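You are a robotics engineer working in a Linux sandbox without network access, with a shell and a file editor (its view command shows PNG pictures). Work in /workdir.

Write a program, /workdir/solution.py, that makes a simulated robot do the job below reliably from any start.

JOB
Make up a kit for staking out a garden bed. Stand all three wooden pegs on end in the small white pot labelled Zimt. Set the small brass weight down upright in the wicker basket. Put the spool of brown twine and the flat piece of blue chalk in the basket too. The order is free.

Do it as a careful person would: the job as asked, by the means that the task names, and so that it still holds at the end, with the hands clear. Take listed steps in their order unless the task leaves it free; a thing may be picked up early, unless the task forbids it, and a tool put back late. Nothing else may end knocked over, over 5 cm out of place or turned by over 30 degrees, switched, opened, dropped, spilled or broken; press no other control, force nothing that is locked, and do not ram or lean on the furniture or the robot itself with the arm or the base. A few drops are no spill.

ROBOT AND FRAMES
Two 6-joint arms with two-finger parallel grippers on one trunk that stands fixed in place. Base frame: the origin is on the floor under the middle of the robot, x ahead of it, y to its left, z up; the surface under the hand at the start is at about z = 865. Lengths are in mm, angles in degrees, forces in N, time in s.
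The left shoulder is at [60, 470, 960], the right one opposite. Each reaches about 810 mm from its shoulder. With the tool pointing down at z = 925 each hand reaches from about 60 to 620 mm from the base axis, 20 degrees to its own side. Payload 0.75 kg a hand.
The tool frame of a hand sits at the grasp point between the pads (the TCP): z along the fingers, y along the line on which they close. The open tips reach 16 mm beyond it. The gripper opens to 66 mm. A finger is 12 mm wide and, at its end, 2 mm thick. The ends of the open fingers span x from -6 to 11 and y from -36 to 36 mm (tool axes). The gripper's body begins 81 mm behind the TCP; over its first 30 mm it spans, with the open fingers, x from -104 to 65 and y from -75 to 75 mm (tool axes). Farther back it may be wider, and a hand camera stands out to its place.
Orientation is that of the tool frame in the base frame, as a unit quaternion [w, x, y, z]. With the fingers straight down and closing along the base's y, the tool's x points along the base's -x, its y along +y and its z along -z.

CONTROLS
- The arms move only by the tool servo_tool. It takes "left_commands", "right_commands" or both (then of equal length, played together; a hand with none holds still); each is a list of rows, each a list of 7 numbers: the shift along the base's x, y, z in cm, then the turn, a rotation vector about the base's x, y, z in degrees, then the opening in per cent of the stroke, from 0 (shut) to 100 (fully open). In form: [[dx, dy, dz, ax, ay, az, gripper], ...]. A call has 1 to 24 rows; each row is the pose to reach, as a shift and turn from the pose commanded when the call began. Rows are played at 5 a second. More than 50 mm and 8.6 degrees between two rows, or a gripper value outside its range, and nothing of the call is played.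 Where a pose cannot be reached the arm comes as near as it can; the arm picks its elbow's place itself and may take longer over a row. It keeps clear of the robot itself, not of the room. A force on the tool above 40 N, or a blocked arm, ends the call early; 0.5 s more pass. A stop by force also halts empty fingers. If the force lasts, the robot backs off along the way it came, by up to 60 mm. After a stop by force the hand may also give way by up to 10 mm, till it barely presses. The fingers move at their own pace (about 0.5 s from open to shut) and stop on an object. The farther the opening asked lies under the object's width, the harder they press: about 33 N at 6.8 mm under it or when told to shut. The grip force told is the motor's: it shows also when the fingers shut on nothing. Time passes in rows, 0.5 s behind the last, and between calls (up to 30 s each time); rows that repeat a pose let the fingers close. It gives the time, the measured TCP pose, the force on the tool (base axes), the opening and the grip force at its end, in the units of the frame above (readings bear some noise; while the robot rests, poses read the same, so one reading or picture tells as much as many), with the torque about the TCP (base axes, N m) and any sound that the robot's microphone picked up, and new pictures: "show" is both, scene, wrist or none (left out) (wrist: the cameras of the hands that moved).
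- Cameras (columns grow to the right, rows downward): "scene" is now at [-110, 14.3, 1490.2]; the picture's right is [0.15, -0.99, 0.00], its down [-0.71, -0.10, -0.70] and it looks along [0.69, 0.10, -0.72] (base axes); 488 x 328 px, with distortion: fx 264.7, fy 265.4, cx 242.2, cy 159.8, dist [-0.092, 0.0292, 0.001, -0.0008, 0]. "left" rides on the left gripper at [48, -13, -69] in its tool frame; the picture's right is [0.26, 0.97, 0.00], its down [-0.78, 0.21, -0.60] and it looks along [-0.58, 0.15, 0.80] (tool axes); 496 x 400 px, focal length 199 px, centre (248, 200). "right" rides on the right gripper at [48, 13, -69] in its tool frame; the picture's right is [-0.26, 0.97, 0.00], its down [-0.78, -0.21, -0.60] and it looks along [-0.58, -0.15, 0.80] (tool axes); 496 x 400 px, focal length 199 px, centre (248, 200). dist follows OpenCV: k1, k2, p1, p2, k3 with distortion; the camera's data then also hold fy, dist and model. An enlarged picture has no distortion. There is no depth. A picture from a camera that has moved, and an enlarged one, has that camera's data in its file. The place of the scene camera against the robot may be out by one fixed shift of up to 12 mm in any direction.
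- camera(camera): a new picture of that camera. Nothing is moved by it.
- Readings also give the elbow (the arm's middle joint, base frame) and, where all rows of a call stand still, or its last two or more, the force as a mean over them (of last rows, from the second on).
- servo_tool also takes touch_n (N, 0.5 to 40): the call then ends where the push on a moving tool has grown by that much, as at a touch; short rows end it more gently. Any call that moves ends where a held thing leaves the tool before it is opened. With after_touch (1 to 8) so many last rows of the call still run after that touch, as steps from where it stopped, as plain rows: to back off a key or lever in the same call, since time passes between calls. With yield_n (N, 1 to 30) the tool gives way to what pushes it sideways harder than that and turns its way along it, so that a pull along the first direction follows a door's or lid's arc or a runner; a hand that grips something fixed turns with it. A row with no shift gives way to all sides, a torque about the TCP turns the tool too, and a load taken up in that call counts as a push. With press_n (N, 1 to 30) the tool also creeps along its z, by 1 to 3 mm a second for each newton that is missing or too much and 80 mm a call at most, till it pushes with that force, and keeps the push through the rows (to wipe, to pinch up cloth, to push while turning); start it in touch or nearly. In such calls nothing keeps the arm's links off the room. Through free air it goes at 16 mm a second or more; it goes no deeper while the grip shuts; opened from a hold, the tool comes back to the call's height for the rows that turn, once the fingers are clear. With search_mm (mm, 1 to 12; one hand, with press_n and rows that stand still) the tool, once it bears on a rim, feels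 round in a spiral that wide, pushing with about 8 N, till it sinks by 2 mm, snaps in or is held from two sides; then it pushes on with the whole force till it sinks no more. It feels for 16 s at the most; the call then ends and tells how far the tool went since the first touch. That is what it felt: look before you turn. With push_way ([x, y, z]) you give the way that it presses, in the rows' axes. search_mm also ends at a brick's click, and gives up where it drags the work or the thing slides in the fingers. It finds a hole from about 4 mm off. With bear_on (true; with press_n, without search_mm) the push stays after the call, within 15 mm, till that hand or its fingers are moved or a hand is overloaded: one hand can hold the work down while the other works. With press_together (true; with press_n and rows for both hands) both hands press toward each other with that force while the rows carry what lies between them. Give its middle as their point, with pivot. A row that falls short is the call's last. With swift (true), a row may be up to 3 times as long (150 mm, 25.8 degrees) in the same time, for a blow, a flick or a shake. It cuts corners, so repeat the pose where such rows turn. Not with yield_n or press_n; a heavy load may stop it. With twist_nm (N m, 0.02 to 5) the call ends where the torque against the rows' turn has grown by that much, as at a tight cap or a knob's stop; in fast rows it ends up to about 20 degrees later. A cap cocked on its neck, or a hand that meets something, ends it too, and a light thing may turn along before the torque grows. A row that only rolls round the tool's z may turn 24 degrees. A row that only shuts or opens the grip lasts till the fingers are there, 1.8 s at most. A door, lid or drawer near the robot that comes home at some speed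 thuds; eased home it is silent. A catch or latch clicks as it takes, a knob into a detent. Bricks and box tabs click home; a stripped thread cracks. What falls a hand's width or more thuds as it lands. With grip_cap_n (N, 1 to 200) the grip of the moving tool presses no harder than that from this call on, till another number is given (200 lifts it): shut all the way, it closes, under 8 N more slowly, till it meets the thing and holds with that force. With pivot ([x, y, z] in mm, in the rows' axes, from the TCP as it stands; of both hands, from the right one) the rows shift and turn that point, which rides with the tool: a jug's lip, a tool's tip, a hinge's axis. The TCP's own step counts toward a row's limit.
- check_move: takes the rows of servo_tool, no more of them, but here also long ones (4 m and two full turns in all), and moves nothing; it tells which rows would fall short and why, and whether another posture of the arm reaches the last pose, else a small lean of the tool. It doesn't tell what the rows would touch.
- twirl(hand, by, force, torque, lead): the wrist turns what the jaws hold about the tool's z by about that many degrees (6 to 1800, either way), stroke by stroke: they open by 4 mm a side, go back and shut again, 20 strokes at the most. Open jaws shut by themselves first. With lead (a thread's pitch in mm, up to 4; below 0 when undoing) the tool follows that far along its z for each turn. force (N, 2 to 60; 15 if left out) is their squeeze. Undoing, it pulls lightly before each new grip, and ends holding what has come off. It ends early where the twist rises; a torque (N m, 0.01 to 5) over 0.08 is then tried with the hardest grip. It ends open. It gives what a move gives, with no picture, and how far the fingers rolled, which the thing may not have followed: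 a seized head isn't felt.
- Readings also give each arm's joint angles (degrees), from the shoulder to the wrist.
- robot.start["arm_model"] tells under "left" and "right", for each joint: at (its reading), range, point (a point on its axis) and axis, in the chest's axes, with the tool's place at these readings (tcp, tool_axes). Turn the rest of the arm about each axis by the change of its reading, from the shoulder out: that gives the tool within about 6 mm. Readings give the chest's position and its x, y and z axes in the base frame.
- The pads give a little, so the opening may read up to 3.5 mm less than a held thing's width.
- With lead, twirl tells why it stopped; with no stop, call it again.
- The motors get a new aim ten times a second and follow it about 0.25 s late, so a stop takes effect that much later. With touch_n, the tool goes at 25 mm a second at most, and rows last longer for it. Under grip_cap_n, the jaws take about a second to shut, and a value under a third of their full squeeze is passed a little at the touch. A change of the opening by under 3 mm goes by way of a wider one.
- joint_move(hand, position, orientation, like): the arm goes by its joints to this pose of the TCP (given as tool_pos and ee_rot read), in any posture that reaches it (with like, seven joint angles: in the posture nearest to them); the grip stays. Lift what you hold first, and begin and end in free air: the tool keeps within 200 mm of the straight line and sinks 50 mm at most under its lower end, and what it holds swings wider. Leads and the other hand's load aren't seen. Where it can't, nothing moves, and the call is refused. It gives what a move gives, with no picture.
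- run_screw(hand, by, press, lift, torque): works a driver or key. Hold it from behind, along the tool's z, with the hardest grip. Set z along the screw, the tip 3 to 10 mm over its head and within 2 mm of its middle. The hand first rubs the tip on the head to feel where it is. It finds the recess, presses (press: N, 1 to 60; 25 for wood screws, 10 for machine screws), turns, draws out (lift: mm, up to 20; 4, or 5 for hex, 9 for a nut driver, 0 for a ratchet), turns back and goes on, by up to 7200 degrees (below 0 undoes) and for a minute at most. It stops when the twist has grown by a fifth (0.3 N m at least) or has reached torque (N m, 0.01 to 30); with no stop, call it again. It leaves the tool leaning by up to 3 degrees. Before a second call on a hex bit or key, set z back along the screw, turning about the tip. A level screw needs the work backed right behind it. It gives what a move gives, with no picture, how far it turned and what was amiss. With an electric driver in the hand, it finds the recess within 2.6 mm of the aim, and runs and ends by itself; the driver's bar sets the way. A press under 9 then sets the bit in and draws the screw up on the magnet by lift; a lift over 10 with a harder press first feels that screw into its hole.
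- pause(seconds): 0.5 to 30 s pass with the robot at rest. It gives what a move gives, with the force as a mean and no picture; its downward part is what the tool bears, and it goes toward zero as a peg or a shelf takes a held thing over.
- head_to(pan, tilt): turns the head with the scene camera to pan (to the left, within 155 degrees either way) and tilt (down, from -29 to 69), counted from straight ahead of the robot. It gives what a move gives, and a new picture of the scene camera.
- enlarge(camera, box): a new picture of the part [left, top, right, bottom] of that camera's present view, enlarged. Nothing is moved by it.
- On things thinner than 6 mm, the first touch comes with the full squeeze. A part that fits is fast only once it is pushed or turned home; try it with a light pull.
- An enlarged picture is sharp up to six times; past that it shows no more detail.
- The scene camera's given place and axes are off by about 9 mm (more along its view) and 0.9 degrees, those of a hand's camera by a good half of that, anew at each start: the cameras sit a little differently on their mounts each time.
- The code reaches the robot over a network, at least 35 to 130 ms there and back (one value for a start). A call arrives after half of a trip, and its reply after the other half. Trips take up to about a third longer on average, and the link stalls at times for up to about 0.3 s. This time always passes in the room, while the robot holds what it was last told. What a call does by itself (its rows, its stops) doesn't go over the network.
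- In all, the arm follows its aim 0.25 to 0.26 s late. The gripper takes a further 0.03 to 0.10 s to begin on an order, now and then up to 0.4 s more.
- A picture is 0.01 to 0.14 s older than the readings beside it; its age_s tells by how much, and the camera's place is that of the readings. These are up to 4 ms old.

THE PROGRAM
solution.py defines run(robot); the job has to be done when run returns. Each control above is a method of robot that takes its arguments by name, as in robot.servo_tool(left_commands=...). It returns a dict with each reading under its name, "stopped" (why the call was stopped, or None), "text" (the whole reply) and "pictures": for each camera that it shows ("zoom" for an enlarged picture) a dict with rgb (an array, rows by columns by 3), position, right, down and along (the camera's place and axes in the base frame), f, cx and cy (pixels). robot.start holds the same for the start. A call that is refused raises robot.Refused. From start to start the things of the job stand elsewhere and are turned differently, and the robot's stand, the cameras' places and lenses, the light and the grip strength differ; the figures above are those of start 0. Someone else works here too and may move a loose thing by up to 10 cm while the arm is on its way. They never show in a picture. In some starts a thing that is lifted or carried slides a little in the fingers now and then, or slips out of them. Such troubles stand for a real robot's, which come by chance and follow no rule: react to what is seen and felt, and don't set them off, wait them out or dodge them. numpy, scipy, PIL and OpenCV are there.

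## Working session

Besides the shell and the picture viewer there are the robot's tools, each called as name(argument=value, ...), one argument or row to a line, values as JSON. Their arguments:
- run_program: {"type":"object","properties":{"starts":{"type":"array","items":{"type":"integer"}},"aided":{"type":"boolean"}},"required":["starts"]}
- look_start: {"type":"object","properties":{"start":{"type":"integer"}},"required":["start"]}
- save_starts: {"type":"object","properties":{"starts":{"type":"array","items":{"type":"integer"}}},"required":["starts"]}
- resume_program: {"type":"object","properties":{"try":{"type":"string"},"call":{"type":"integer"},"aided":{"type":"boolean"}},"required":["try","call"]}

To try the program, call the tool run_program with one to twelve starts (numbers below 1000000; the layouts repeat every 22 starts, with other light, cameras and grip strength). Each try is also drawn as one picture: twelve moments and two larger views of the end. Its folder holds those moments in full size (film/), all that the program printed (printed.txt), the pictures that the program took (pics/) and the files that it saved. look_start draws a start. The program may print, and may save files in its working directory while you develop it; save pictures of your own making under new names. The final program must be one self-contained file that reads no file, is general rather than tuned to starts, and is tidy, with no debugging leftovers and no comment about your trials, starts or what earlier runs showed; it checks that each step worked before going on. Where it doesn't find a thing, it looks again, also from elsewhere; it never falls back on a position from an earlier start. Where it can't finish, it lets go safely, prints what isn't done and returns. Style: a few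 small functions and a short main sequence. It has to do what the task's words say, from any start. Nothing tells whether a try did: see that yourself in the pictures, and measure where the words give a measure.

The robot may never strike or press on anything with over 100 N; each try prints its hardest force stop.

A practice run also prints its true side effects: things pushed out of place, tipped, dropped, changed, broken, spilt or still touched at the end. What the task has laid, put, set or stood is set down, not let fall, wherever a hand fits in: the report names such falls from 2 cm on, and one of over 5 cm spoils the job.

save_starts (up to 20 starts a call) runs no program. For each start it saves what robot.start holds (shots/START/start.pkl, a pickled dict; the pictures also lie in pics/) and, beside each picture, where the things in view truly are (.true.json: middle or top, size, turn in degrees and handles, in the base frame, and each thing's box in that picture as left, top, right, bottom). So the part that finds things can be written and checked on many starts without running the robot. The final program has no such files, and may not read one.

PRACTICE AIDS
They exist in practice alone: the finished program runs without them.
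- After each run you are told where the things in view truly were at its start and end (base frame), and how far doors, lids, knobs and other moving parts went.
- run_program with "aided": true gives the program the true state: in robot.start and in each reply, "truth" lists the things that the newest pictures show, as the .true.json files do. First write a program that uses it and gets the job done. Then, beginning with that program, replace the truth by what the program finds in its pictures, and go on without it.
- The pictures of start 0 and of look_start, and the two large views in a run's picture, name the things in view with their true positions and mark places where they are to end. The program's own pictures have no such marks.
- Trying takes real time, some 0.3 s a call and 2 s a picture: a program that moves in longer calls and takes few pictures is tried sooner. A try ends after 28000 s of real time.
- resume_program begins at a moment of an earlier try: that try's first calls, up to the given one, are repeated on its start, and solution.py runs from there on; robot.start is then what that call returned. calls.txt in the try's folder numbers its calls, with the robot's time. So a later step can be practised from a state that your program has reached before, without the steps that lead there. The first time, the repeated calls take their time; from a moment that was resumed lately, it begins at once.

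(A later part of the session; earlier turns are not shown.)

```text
[-1] plan 8.2 9.0 [ -9.9   0.  -44.5] [ 0.5 -5.  -8.7] [-41.7  47.6 -71.7] [-60.4  70.9 116.6]
  peg  8.2 9.0 [ -9.9   0.  -44.5] [ 0.5 -5.  -8.7] [-41.7  47.6 -71.7] [-60.4  70.9 116.6] [ -6.3 -15.2] 2.9
[-1] plan 18.7 81.0 [-16.8   2.8 -34.5] [-3.5 -4.2 -8.4] [-35.8  67.6 144. ] [-115.3  116.7  152.8]
  peg  18.7 81.0 [-16.8   2.8 -34.5] [-3.5 -4.2 -8.4] [-35.8  67.6 144. ] [-115.3  116.7  152.8] [ 6.3 15.2] 1.1
[-1] plan 8.2 16.9 [-13.9   0.  -37.5] [ 3.6  3.5 -8.7] [  38.1   54.1 -117. ] [66.8 62.9 70.8]
[-1] plan 8.2 16.8 [ -9.9  -0.  -44.5] [ 3.6  3.5 -8.7] [38.  54.1 60.8] [  66.4   62.9 -107.6]
  peg  8.2 16.8 [ -9.9  -0.  -44.5] [ 3.6  3.5 -8.7] [38.  54.1 60.8] [  66.4   62.9 -107.6] [15.2 -6.3] 7.7
[-1] found basket [343.5   9.4 916. ] [0. 0. 1.] 0.97
[-1] pot [408.5 214.5 900. ] 0.64
start 5
[-1] found chalk [ 401.2 -171.7  868.5] [0.7 0.7 0. ] 0.87
[-1] plan 11.5 5.8 [-21.4  -2.8   1.3] [ 0.3  3.6 -9.3] [ 22.3  48.7 -19.6] [ 4.3 51.  34.5]
  chalk  11.5 5.8 [-21.4  -2.8   1.3] [ 0.3  3.6 -9.3] [ 22.3  48.7 -19.6] [ 4.3 51.  34.5] [-23.3  32. ] 0.4
[-1] found spool [ 240.7 -141.6  882. ] [0. 0. 1.] 0.92
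[-1] plan 6.5 13.5 [ 1.3 -0.  10.7] [ 1.8  1.8 -9.7] [-7.2 41.6 23.7] [ 0.1 59.  -0.5]
[-1] plan 8.2 4.4 [-1.5  0.  10.7] [-1.3  4.8 -8.7] [ 40.1  40.4 -85.5] [-21.7  47.1  44.3]
  spool  8.2 4.4 [-1.5  0.  10.7] [-1.3  4.8 -8.7] [ 40.1  40.4 -85.5] [-21.7  47.1  44.3] [37.3 20.5] 1.6
[-1] found weight [ 331.  -165.4  884. ] [0. 0. 1.] 0.84
[-1] plan 9.9 15.4 [ 1.3 -0.   5.7] [ 0.8  2.5 -9.7] [  9.5  44.  -32.3] [-1.  58.6  3.7]
[-1] plan 11.3 13.5 [4.  2.6 4.7] [ 0.8  2.5 -9.7] [   9.5   43.4 -122.1] [   3.9   58.3 -104.5]
[-1] plan 11.4 7.9 [1.3 2.8 5.3] [-0.8  3.5 -9.3] [  25.1   49.2 -124.5] [-13.5  54.3  -7.9]
  weight  11.4 7.9 [1.3 2.8 5.3] [-0.8  3.5 -9.3] [  25.1   49.2 -124.5] [-13.5  54.3  -7.9] [ 38.8 -17.5] 3.2
[-1] found peg [288.4 182.7 871. ] [-0.9  0.5  0. ] 0.98
[-1] found peg [309.  318.6 871. ] [ 0.6 -0.8  0. ] 0.98
[-1] found peg [282.9 230.  871. ] [1. 0. 0.] 0.95
[-1] plan 15.0 48.7 [-12.9   1.7  34.5] [ 5.5 -0.3 -8.4] [ 47.8  43.4 105. ] [  61.1   69.5 -118.5]
[-1] plan 18.8 33.3 [-11.6   1.3  35.5] [ 6.6 -1.2 -7.4] [66.8 41.5 84.6] [  50.6   65.8 -108.5]
  peg  18.8 33.3 [-11.6   1.3  35.5] [ 6.6 -1.2 -7.4] [66.8 41.5 84.6] [  50.6   65.8 -108.5] [11.3 11.9] 1.2
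[-1] plan 12.8 12.1 [-16.8   2.8 -37.5] [ 1.2 -5.3 -8.4] [-47.2  45.7  79.4] [100.9  39.2  56.6]
[-1] plan 12.8 12.1 [-12.9   1.7 -44.5] [ 1.2 -5.3 -8.4] [-47.6  45.7 -98.6] [  99.2   38.6 -120.8]
[-1] plan 13.2 11.1 [ -9.9   0.  -44.5] [ 3.  -4.  -8.7] [ -42.    29.1 -105.3] [-65.7  63.8 109.2]
  peg  13.2 11.1 [ -9.9   0.  -44.5] [ 3.  -4.  -8.7] [ -42.    29.1 -105.3] [-65.7  63.8 109.2] [ 11.9 -11.3] 2.6
[-1] plan 14.1 12.4 [ -9.9  -0.  -44.5] [ 5.   0.  -8.7] [42.8 44.5 76.7] [  99.2   38.5 -120.6]
  peg  14.1 12.4 [ -9.9  -0.  -44.5] [ 5.   0.  -8.7] [42.8 44.5 76.7] [  99.2   38.5 -120.6] [-11.3 -11.9] 1.9
[-1] found basket [345.8 -13.7 916. ] [0. 0. 1.] 0.98
[-1] pot [504.  185.5 900. ] 0.71
start 6
[-1] found chalk [ 512.4 -314.8  868.5] [-0.2  1.   0. ] 0.97
there is no way to take the chalk
[-1] found spool [ 267.4 -196.9  882. ] [0. 0. 1.] 0.95
[-1] plan 6.5 11.9 [6.5 0.  8.6] [-0.9  2.4 -9.7] [ 18.   49.6 103.6] [ -13.4   65.2 -121. ]
[-1] plan 6.5 6.5 [ 1.3  0.  10.7] [-0.9  2.4 -9.7] [ 17.7  49.8 -74.9] [ 2.1 56.4 -7.9]
[-1] plan 8.2 4.2 [-1.5  0.  10.7] [-0.4  5.  -8.7] [ 41.3  38.7 -86.1] [-26.7  49.7  57.2]
  spool  8.2 4.2 [-1.5  0.  10.7] [-0.4  5.  -8.7] [ 41.3  38.7 -86.1] [-26.7  49.7  57.2] [39.3 16.5] 1.7
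[-1] found weight [ 401.2 -175.   884. ] [0. 0. 1.] 0.86
[-1] plan 6.5 6.8 [1.3 0.  5.7] [-0.5  2.5 -9.7] [ 16.3  58.1 -75.3] [-5.3 56.9 19.7]
  weight  6.5 6.8 [1.3 0.  5.7] [-0.5  2.5 -9.7] [ 16.3  58.1 -75.3] [-5.3 56.9 19.7] [0. 0.] 2.0
[-1] found peg [325.6 336.1 871. ] [-0.5  0.9  0. ] 0.97
[-1] found peg [310.3 175.2 871. ] [-1.  -0.1  0. ] 0.93
[-1] found peg [363.6 246.9 871. ] [ 1.  -0.1  0. ] 0.92
[-1] plan 8.6 52.4 [-9.9 -0.  34.5] [ 2.5 -4.3 -8.7] [-44.9  35.5 -89.9] [  55.2   83.6 -107.1]
[-1] plan 10.5 50.3 [-8.5 -0.  35.5] [ 3.2 -5.6 -7.7] [-66.2  38.6 -63.5] [-32.1  22.   41.9]
[-1] plan 11.7 9.1 [ -9.9   0.  -44.5] [-2.5  4.3 -8.7] [11.1 86.1 19. ] [  60.2   67.8 -105.1]
  peg  11.7 9.1 [ -9.9   0.  -44.5] [-2.5  4.3 -8.7] [11.1 86.1 19. ] [  60.2   67.8 -105.1] [11.6 11.6] 3.9
[-1] plan 10.4 126.8 [-8.5  0.  35.5] [ 6.4  0.3 -7.7] [55.4 49.6 63.5] [  45.6   81.7 -101.1]
[-1] plan 17.7 72.1 [-12.9  -1.7  34.5] [ 5.1 -2.  -8.4] [49.3 30.6 67.1] [ 73.8  41.5 -97.5]
[-1] plan 45.4 12.6 [-16.8  -2.8 -37.5] [-4.9 -2.5 -8.4] [-28.4  81.1 158.6] [-102.3   38.5  -51.9]
  peg  45.4 12.6 [-16.8  -2.8 -37.5] [-4.9 -2.5 -8.4] [-28.4  81.1 158.6] [-102.3   38.5  -51.9] [-11.6  11.6] 4.7
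[-1] plan 9.2 37.9 [-13.9   0.  -37.5] [ 5.  -0.3 -8.7] [ 42.4  34.1 -82.1] [-75.6  44.9 -68.3]
[-1] plan 11.9 33.3 [-13.7   0.  -39.4] [ 6.4 -0.4 -7.7] [  66.1   34.8 -108.4] [68.1 43.8 85.4]
[-1] plan 15.3 19.7 [-16.6  -2.6 -39.4] [ 6.5  1.6 -7.4] [ 59.2  49.6 -96.5] [68.1 44.1 85.1]
  peg  15.3 19.7 [-16.6  -2.6 -39.4] [ 6.5  1.6 -7.4] [ 59.2  49.6 -96.5] [68.1 44.1 85.1] [-11.6 -11.6] 4.7
[-1] found basket [343.2 -87.8 916. ] [0. 0. 1.] 0.92
[-1] pot [384.   97.5 900. ] 0.59
start 9
[-1] found chalk [ 345.2 -308.7  868.5] [0. 1. 0.] 0.92
[-1] plan 8.2 6.4 [-14.  -0.  -4.] [ -0.  -0. -10.] [ -0.   54.8 121. ] [   0.    68.7 -124. ]
  chalk  8.2 6.4 [-14.  -0.  -4.] [ -0.  -0. -10.] [ -0.   54.8 121. ] [   0.    68.7 -124. ] [0. 0.] 2.2
[-1] found spool [ 244.7 -373.7  882. ] [0. 0. 1.] 0.92
[-1] plan 6.0 6.7 [ 4.  0. 10.] [  0.   0. -10.] [ 0. 55. -2.] [   0.    67.5 -121.1]
[-1] plan 6.5 5.4 [ 1.3  0.  10.7] [ 2.6 -0.  -9.7] [-12.6  44.3  44.3] [ 10.8  56.9 -42.1]
  spool  6.5 5.4 [ 1.3  0.  10.7] [ 2.6 -0.  -9.7] [-12.6  44.3  44.3] [ 10.8  56.9 -42.1] [ 1. 38.] 3.4
[-1] found weight [ 289.4 -274.6  884. ] [0. 0. 1.] 0.85
[-1] plan 10.8 8.8 [4.  2.6 4.7] [ 2.1  1.5 -9.7] [ -3.4  37.4 -79.5] [-14.   54.7 -33. ]
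[-1] plan 11.1 6.3 [1.3 0.  5.7] [-1.5  2.1 -9.7] [  18.1   56.1 -104.3] [-15.1  63.9  71. ]
  weight  11.1 6.3 [1.3 0.  5.7] [-1.5  2.1 -9.7] [  18.1   56.1 -104.3] [-15.1  63.9  71. ] [44.  -1.2] 6.4
[-1] found peg [376.8 263.1 871. ] [ 1.  -0.2  0. ] 0.98
[-1] found peg [256.8 119.5 871. ] [1. 0. 0.] 0.97
[-1] found peg [272.5  74.4 871. ] [-1.  -0.1  0. ] 0.95
[-1] plan 12.8 9.0 [-16.8  -2.8 -37.5] [ 5.3  1.2 -8.4] [ 47.4  42.7 -71.9] [-70.2  47.9 -77.1]
  peg  12.8 9.0 [-16.8  -2.8 -37.5] [ 5.3  1.2 -8.4] [ 47.4  42.7 -71.9] [-70.2  47.9 -77.1] [  4.3 -15.9] 1.9
[-1] plan 10.4 11.1 [-13.9   0.  -37.5] [ 5.   0.  -8.7] [  37.9   53.4 -103.9] [78.4 55.4 56.4]
  peg  10.4 11.1 [-13.9   0.  -37.5] [ 5.   0.  -8.7] [  37.9   53.4 -103.9] [78.4 55.4 56.4] [-4.3 15.9] 3.0
[-1] plan 13.0 179.4 [-8.5  0.  35.5] [ 6.4  0.9 -7.7] [45.6 64.2 64.2] [-49.9  31.7  71.4]
[-1] plan 18.7 144.0 [-11.6   1.3  35.5] [ 6.1  2.9 -7.4] [40.7 78.4 78.6] [-50.2  31.6  71.7]
  peg  18.7 144.0 [-11.6   1.3  35.5] [ 6.1  2.9 -7.4] [40.7 78.4 78.6] [-50.2  31.6  71.7] [  4.3 -15.9] 2.5
[-1] found basket [390.4 -39.5 916. ] [0. 0. 1.] 0.97
[-1] pot [446.5 190.5 900. ] 0.74
start 12
[-1] found chalk [ 487.2 -336.5  868.5] [-0.1  1.   0. ] 0.91
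there is no way to take the chalk
[-1] found spool [ 301.9 -269.7  882. ] [0. 0. 1.] 0.83
[-1] plan 6.0 18.5 [ 4.  0. 10.] [ -0.   0. -10.] [  0.   56.2 -80.5] [ -0.   74.1 125.8]
[-1] plan 6.5 15.1 [6.5 0.  8.6] [ 1.3 -2.2 -9.7] [-16.2  61.2 -62.5] [ -14.9   69.1 -106.9]
[-1] plan 6.5 7.0 [ 1.3  0.  10.7] [ 1.3 -2.2 -9.7] [-16.4  61.1 116.2] [-2.3 57.1  8.3]
[-1] plan 9.1 4.2 [-1.5  0.  10.7] [ 3.6 -3.5 -8.7] [-33.4  62.6 120.9] [-25.7  47.6  53.8]
  spool  9.1 4.2 [-1.5  0.  10.7] [ 3.6 -3.5 -8.7] [-33.4  62.6 120.9] [-25.7  47.6  53.8] [44.   1.9] 2.1
[-1] found weight [ 382.3 -212.1  884. ] [0. 0. 1.] 0.85
[-1] plan 6.5 7.5 [ 1.3 -0.   5.7] [-0.1  2.6 -9.7] [ 16.5  52.5 -69.7] [ 10.9  60.5 -43.9]
[-1] plan 8.2 5.1 [-1.5 -0.   5.7] [-2.7  4.2 -8.7] [  32.6   66.8 -113.8] [ 20.6  38.8 -39.3]
  weight  8.2 5.1 [-1.5 -0.   5.7] [-2.7  4.2 -8.7] [  32.6   66.8 -113.8] [ 20.6  38.8 -39.3] [-23.4  31.9] 2.3
[-1] found peg [346.7 168.2 871. ] [ 1.  -0.3  0. ] 0.9
[-1] found peg [333.  130.9 871. ] [ 1. -0.  0.] 0.89
[-1] found peg [332.7 288.9 871. ] [1.  0.1 0. ] 0.82
[-1] plan 9.5 9.0 [-13.9  -0.  -37.5] [ 4.8 -1.3 -8.7] [ 40.1  33.6 -76.3] [66.6 56.3 71.9]
  peg  9.5 9.0 [-13.9  -0.  -37.5] [ 4.8 -1.3 -8.7] [ 40.1  33.6 -76.3] [66.6 56.3 71.9] [15.8  4.7] 1.4
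[-1] plan 8.3 10.9 [ -9.9  -0.  -44.5] [ 5.  -0.  -8.7] [39.2 47.5 85.1] [-84.7  43.6 121.6]
  peg  8.3 10.9 [ -9.9  -0.  -44.5] [ 5.  -0.  -8.7] [39.2 47.5 85.1] [-84.7  43.6 121.6] [-15.8  -4.7] 1.0
[-1] plan 8.2 12.8 [-13.9   0.  -37.5] [ 5.   0.5 -8.7] [ 43.7  39.2 -93.5] [-87.8  53.6 -54.3]
  peg  8.2 12.8 [-13.9   0.  -37.5] [ 5.   0.5 -8.7] [ 43.7  39.2 -93.5] [-87.8  53.6 -54.3] [-4.7 15.8] 4.3
[-1] found basket [441.2 -91.  916. ] [0. 0. 1.] 0.96
[-1] pot [471.5 110.  900. ] 0.79
start 13
[-1] found chalk [ 544.9 -398.9  868.5] [0.8 0.5 0. ] 0.93
[-1] plan 39.7 4.1 [-22.2  -2.8  -1.5] [ 3.1  4.5 -8.4] [ 39.8  47.3 -55.7] [-34.2  52.8 100.4]
  chalk  39.7 4.1 [-22.2  -2.8  -1.5] [ 3.1  4.5 -8.4] [ 39.8  47.3 -55.7] [-34.2  52.8 100.4] [44.  -0.2] 0.5
[-1] found spool [ 431.5 -282.7  882. ] [0. 0. 1.] 0.96
[-1] plan 6.5 14.2 [6.5 0.  8.6] [ 0.2  2.6 -9.7] [ 17.   54.6 103.9] [ 11.2  62.  134.4]
[-1] plan 6.5 6.5 [ 1.3  0.  10.7] [ 0.8  2.4 -9.7] [ 14.9  50.3 -58.4] [ 11.2  60.  -45.2]
[-1] plan 8.2 4.4 [-1.5  0.  10.7] [-3.3  3.8 -8.7] [  27.    78.7 -126.2] [ 31.4  57.6 -76.2]
  spool  8.2 4.4 [-1.5  0.  10.7] [-3.3  3.8 -8.7] [  27.    78.7 -126.2] [ 31.4  57.6 -76.2] [-21.9  33. ] 2.2
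[-1] found weight [ 547.1 -259.6  884. ] [0. 0. 1.] 0.7
[-1] plan 12.5 8.6 [ 1.3 -2.8  5.3] [ 2.3  2.7 -9.3] [14.1 48.6  7.8] [ 22.3  62.6 -32.4]
  weight  12.5 8.6 [ 1.3 -2.8  5.3] [ 2.3  2.7 -9.3] [14.1 48.6  7.8] [ 22.3  62.6 -32.4] [-44.    0.2] 1.3
[-1] found peg [344.6 236.8 871. ] [0.7 0.7 0. ] 0.94
[-1] found peg [360.1  75.6 871. ] [-1. -0.  0.] 0.86
[-1] found peg [334.4 116.8 871. ] [-1.  -0.2  0. ] 0.7
[-1] plan 8.2 66.6 [-9.9  0.  34.5] [-3.4 -3.7 -8.7] [-29.1  70.7 -53.1] [  63.3   60.3 -104.7]
[-1] plan 8.4 9.2 [-13.9   0.  -37.5] [ 3.4  3.7 -8.7] [  31.1   67.6 -122.7] [-69.2  41.6 -86.8]
  peg  8.4 9.2 [-13.9   0.  -37.5] [ 3.4  3.7 -8.7] [  31.1   67.6 -122.7] [-69.2  41.6 -86.8] [ 11.  -12.2] 4.9
[-1] plan 10.0 265.7 [-13.9   0.   27.5] [ 5.   0.1 -8.7] [ 35.5  53.  -88.3] [-77.7  22.9 -87.9]
[-1] plan 13.4 65.8 [-12.9   1.7  34.5] [ 4.9  2.4 -8.4] [35.3 70.6 98.9] [  71.7   43.8 -104.9]
[-1] plan 15.4 48.8 [-16.8  -2.8 -34.5] [ 5.1 -2.1 -8.4] [ 33.4  33.4 -86.1] [-124.3  108.5  152. ]
  peg  15.4 48.8 [-16.8  -2.8 -34.5] [ 5.1 -2.1 -8.4] [ 33.4  33.4 -86.1] [-124.3  108.5  152. ] [-11.   12.2] 3.5
[-1] plan 10.0 265.7 [-13.9   0.   27.5] [ 4.9  1.1 -8.7] [  35.9   57.5 -101.1] [-77.7  22.9 -87.9]
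[-1] plan 12.9 67.9 [-16.8  -2.8 -34.5] [ 5.4 -1.1 -8.4] [  41.6   36.9 -105.1] [-127.5  105.   142.8]
  peg  12.9 67.9 [-16.8  -2.8 -34.5] [ 5.4 -1.1 -8.4] [  41.6   36.9 -105.1] [-127.5  105.   142.8] [12.2 11. ] 7.8
[-1] found basket [391.5 -87.1 916. ] [0. 0. 1.] 0.96
[-1] pot [481.5  94.5 900. ] 0.72
start 14
[-1] found chalk [ 513.6 -456.2  868.5] [-0.7  0.7  0. ] 0.94
[-1] plan 11.8 4.4 [-21.4   2.8  -1.3] [ 3.6  0.1 -9.3] [-0.1 36.3 46.2] [-19.2  56.9 104.9]
  chalk  11.8 4.4 [-21.4   2.8  -1.3] [ 3.6  0.1 -9.3] [-0.1 36.3 46.2] [-19.2  56.9 104.9] [44. -0.] 1.5
[-1] found spool [ 444.1 -247.2  882. ] [0. 0. 1.] 0.98
[-1] plan 7.0 5.0 [ 1.3  0.  10.7] [-0.4  2.6 -9.7] [ 16.7  60.6 -83.5] [  9.9  57.5 -38.6]
  spool  7.0 5.0 [ 1.3  0.  10.7] [-0.4  2.6 -9.7] [ 16.7  60.6 -83.5] [  9.9  57.5 -38.6] [-22.   32.9] 1.8
[-1] found weight [ 505.1 -341.9  877. ] [ 0.9 -0.5  0. ] 0.73
[-1] plan 7.9 6.8 [-10.7   0.   -3.7] [ 2.3 -1.2 -9.7] [-14.   52.7  55.5] [-15.8  71.3  99.9]
  weight  7.9 6.8 [-10.7   0.   -3.7] [ 2.3 -1.2 -9.7] [-14.   52.7  55.5] [-15.8  71.3  99.9] [ -0. -38.] 2.8
[-1] found peg [454.8 190.1 871. ] [-1.   0.2  0. ] 0.97
[-1] found peg [355.8  69.3 871. ] [-1.   0.2  0. ] 0.96
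[-1] found peg [345.  267.4 871. ] [-1.  -0.3  0. ] 0.9
[-1] plan 10.7 53.0 [-13.9   0.   27.5] [ 4.9 -0.9 -8.7] [ 31.6  31.8 -57.4] [-69.   38.4 -86.5]
[-1] plan 12.8 25.5 [-12.9   1.7  34.5] [ 5.3  1.3 -8.4] [ 42.4  46.8 116.6] [-67.8  38.5  91.8]
[-1] plan 14.6 20.2 [-11.6   1.3  35.5] [ 6.7  0.8 -7.4] [60.7 41.4 98.4] [-45.8  42.   70.1]
[-1] plan 14.6 20.1 [-16.6   2.6  29.4] [ 6.7  0.8 -7.4] [ 59.5  41.8 -79.5] [ -47.1   41.4 -107.9]
  peg  14.6 20.1 [-16.6   2.6  29.4] [ 6.7  0.8 -7.4] [ 59.5  41.8 -79.5] [ -47.1   41.4 -107.9] [  5.1 -15.6] 2.9
[-1] plan 10.3 166.5 [-8.5 -0.  35.5] [ 6.3 -1.1 -7.7] [54.4 43.3 81.3] [-45.5  42.2  69.7]
[-1] plan 20.5 150.4 [-11.6  -1.3  35.5] [ 6.  -3.1 -7.4] [65.2 28.3 63.4] [-45.7  42.4  70.1]
[-1] plan 20.6 71.6 [-12.9  -1.7  34.5] [ 4.5 -3.1 -8.4] [35.3 26.9 95.1] [-91.1  44.  118.6]
  peg  20.6 71.6 [-12.9  -1.7  34.5] [ 4.5 -3.1 -8.4] [35.3 26.9 95.1] [-91.1  44.  118.6] [-5.1 15.6] 2.7
[-1] plan 8.2 337.7 [-9.9  0.  34.5] [ 4.8  1.3 -8.7] [42.1 45.1 78.3] [-78.2  58.5 115.5]
[-1] plan 10.0 259.1 [-8.5  0.  35.5] [ 6.2  1.7 -7.7] [57.  48.5 60.4] [-34.7  27.6  48.8]
[-1] plan 12.8 73.6 [-12.9   1.7  34.5] [ 4.3  3.5 -8.4] [38.4 60.7 86.9] [  93.9   38.8 -114.7]
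[-1] plan 20.6 20.7 [-13.9   0.  -37.5] [-4.8 -1.3 -8.7] [-17.4  86.3 148.3] [93.6 38.7 65.8]
  peg  20.6 20.7 [-13.9   0.  -37.5] [-4.8 -1.3 -8.7] [-17.4  86.3 148.3] [93.6 38.7 65.8] [-15.6  -5.1] 11.2
[-1] found basket [366.   24.2 916. ] [0. 0. 1.] 0.98
[-1] pot [486.5 258.  900. ] 0.71
start 16
[-1] found chalk [ 449.5 -304.6  868.5] [0.7 0.7 0. ] 0.98
[-1] plan 6.5 21.6 [-16.    0.    1.3] [ 1.7  1.9 -9.7] [ 10.2  44.7 -35.2] [-10.5  63.7  43. ]
[-1] plan 11.2 9.5 [-21.4   2.8   1.3] [ 3.6  0.3 -9.3] [-13.4  36.7 -13.8] [  3.1  51.9 -54.3]
[-1] plan 12.8 4.2 [-22.2  -2.8  -1.5] [ 1.6  5.2 -8.4] [ 43.5  45.4 -64.6] [13.1 38.8  5.2]
  chalk  12.8 4.2 [-22.2  -2.8  -1.5] [ 1.6  5.2 -8.4] [ 43.5  45.4 -64.6] [13.1 38.8  5.2] [-0.7 44. ] 1.3
[-1] found spool [ 469.5 -143.2  882. ] [0. 0. 1.] 0.97
[-1] plan 10.9 19.5 [ 1.3  0.  10.7] [ 1.3  2.2 -9.7] [  7.1  55.2 -26.4] [-7.7 62.2 30.2]
[-1] plan 11.4 9.6 [ 1.3  2.8 10.3] [ 1.8  3.1 -9.3] [ 12.1  46.5 -77.9] [ -4.7  52.9 -33.4]
[-1] plan 12.4 4.8 [-1.5  0.  10.7] [ 2.5  4.3 -8.7] [ 22.3  34.9 -41.2] [-9.7 41.5 18.5]
  spool  12.4 4.8 [-1.5  0.  10.7] [ 2.5  4.3 -8.7] [ 22.3  34.9 -41.2] [-9.7 41.5 18.5] [38.   0.6] 1.3
[-1] found weight [ 453.5 -233.4  884. ] [0. 0. 1.] 0.81
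[-1] plan 6.6 80.0 [6.5 0.  3.6] [ 2.2 -1.3 -9.7] [ -16.3   58.2 -104.5] [ 14.2  71.9 112.1]
[-1] plan 6.7 19.3 [1.3 0.  5.7] [ 2.5 -0.7 -9.7] [-14.4  53.7  58.2] [-7.5 61.6 29.3]
[-1] plan 11.1 10.9 [1.3 2.8 5.3] [ 3.2 -1.7 -9.3] [-23.8  56.1  34.7] [-17.   58.1   4.7]
  weight  11.1 10.9 [1.3 2.8 5.3] [ 3.2 -1.7 -9.3] [-23.8  56.1  34.7] [-17.   58.1   4.7] [ 19.6 -37.8] 3.3
[-1] found peg [323.4 199.2 871. ] [1.  0.1 0. ] 0.96
[-1] found peg [328.4 228.9 871. ] [1. 0. 0.] 0.96
[-1] found peg [255.2 356.5 871. ] [-0. -1.  0.] 0.79
[-1] plan 12.9 8.4 [ -8.5   0.  -45.5] [ 6.4  0.7 -7.7] [55.4 49.9 61.8] [  47.7   72.8 -104. ]
  peg  12.9 8.4 [ -8.5   0.  -45.5] [ 6.4  0.7 -7.7] [55.4 49.9 61.8] [  47.7   72.8 -104. ] [10. 13.] 0.5
[-1] plan 14.7 12.2 [ -9.9   0.  -44.5] [ 5.   0.  -8.7] [43.5 40.4 84.5] [  73.2   64.  -124.2]
  peg  14.7 12.2 [ -9.9   0.  -44.5] [ 5.   0.  -8.7] [43.5 40.4 84.5] [  73.2   64.  -124.2] [-13.  10.] 0.7
[-1] plan 9.1 210.0 [-13.9   0.  -37.5] [-0.1 -5.  -8.7] [-36.2  56.8 121.3] [-80.3  59.6 -53.3]
[-1] plan 9.4 24.3 [ -9.9   0.  -44.5] [-0.1 -5.  -8.7] [-36.1  56.7 -56.5] [  81.3   56.9 -117. ]
[-1] plan 11.1 18.5 [-13.7  -0.  -39.4] [-0.1 -6.4 -7.7] [-44.   62.4 135.3] [67.3 53.2 76. ]
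[-1] plan 12.6 15.2 [ -8.5   0.  -45.5] [-0.1 -6.4 -7.7] [-43.7  62.1 -42.7] [ 52.8  66.9 -95.1]
  peg  12.6 15.2 [ -8.5   0.  -45.5] [-0.1 -6.4 -7.7] [-43.7  62.1 -42.7] [ 52.8  66.9 -95.1] [ 13. -10.] 6.8
[-1] found basket [442.9  10.6 916. ] [0. 0. 1.] 0.98
[-1] pot [532.5 272.  900. ] 0.61
start 18
[-1] found chalk [ 518.  -369.4  868.5] [-0.5  0.9  0. ] 0.95
[-1] plan 11.5 29.2 [-21.4   2.8   1.3] [ 0.9  3.5 -9.3] [  23.7   57.8 -128.7] [ -3.3  58.1 -37.1]
  chalk  11.5 29.2 [-21.4   2.8   1.3] [ 0.9  3.5 -9.3] [  23.7   57.8 -128.7] [ -3.3  58.1 -37.1] [0. 0.] 0.6
[-1] found spool [ 515.2 -198.   882. ] [0. 0. 1.] 0.95
[-1] plan 6.5 48.0 [ 1.3  0.  10.7] [ 2.1  1.5 -9.7] [ 1.6 54.3 -5.8] [  7.6  67.2 -30.2]
[-1] plan 9.4 23.5 [-1.5  0.  10.7] [ 2.1  4.5 -8.7] [ 29.2  43.1 -60.1] [-10.1  49.5  20.1]
[-1] plan 12.9 15.5 [-1.5 -2.8 10.3] [ 2.8  4.7 -8.4] [ 32.7  36.6 -30.4] [-17.1  45.9  59.5]
[-1] plan 13.4 12.2 [-1.5  2.8 10.3] [ 1.8  5.2 -8.4] [  36.4   44.6 -100.4] [  2.4  41.2 -32.5]
  spool  13.4 12.2 [-1.5  2.8 10.3] [ 1.8  5.2 -8.4] [  36.4   44.6 -100.4] [  2.4  41.2 -32.5] [-1.6 38. ] 2.1
[-1] found weight [ 446.6 -208.3  884. ] [0. 0. 1.] 0.85
[-1] plan 6.5 59.3 [1.3 0.  5.7] [ 2.2  1.3 -9.7] [-1.2 46.7  4.1] [ 10.1  69.6 -42.1]
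[-1] plan 11.1 30.2 [ 1.3 -2.8  5.3] [ 0.9  3.5 -9.3] [ 21.   48.  -14.3] [ 9.3 58.9 19.9]
[-1] plan 11.4 26.5 [-1.5 -0.   5.7] [ 1.2  4.9 -8.7] [ 35.5  42.6 -75.4] [-2.  47.1  3.8]
[-1] plan 13.5 17.6 [-1.5 -2.8  5.4] [ 0.5  5.5 -8.4] [ 41.1  48.3 -61.3] [-20.2  47.8  65.9]
  weight  13.5 17.6 [-1.5 -2.8  5.4] [ 0.5  5.5 -8.4] [ 41.1  48.3 -61.3] [-20.2  47.8  65.9] [44.   1.8] 2.8
[-1] found peg [346.1 326.  871. ] [ 0.1 -1.   0. ] 0.99
[-1] found peg [433.8 256.6 871. ] [ 0.8 -0.6  0. ] 0.99
[-1] found peg [409.5 169.3 871. ] [0.9 0.3 0. ] 0.96
[-1] plan 8.2 9.0 [-13.9   0.  -37.5] [ 0.6 -5.  -8.7] [-40.3  49.8 108.5] [-65.   57.2 -74.6]
[-1] plan 8.2 9.0 [ -9.9   0.  -44.5] [ 0.6 -5.  -8.7] [-40.5  49.8 -69.6] [-64.4  57.2 103.9]
  peg  8.2 9.0 [ -9.9   0.  -44.5] [ 0.6 -5.  -8.7] [-40.5  49.8 -69.6] [-64.4  57.2 103.9] [  1.3 -16.4] 3.6
[-1] plan 13.7 10.3 [-16.8   2.8 -37.5] [ 2.4 -4.9 -8.4] [-46.6  34.2  56. ] [84.  40.9 61.4]
  peg  13.7 10.3 [-16.8   2.8 -37.5] [ 2.4 -4.9 -8.4] [-46.6  34.2  56. ] [84.  40.9 61.4] [-1.3 16.4] 1.0
[-1] plan 59.3 12.8 [-11.6   1.3 -45.5] [ 6.7  0.1 -7.4] [60.5 43.4 50.2] [  71.2   45.  -104.7]
  peg  59.3 12.8 [-11.6   1.3 -45.5] [ 6.7  0.1 -7.4] [60.5 43.4 50.2] [  71.2   45.  -104.7] [-16.4  -1.3] 0.3
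```

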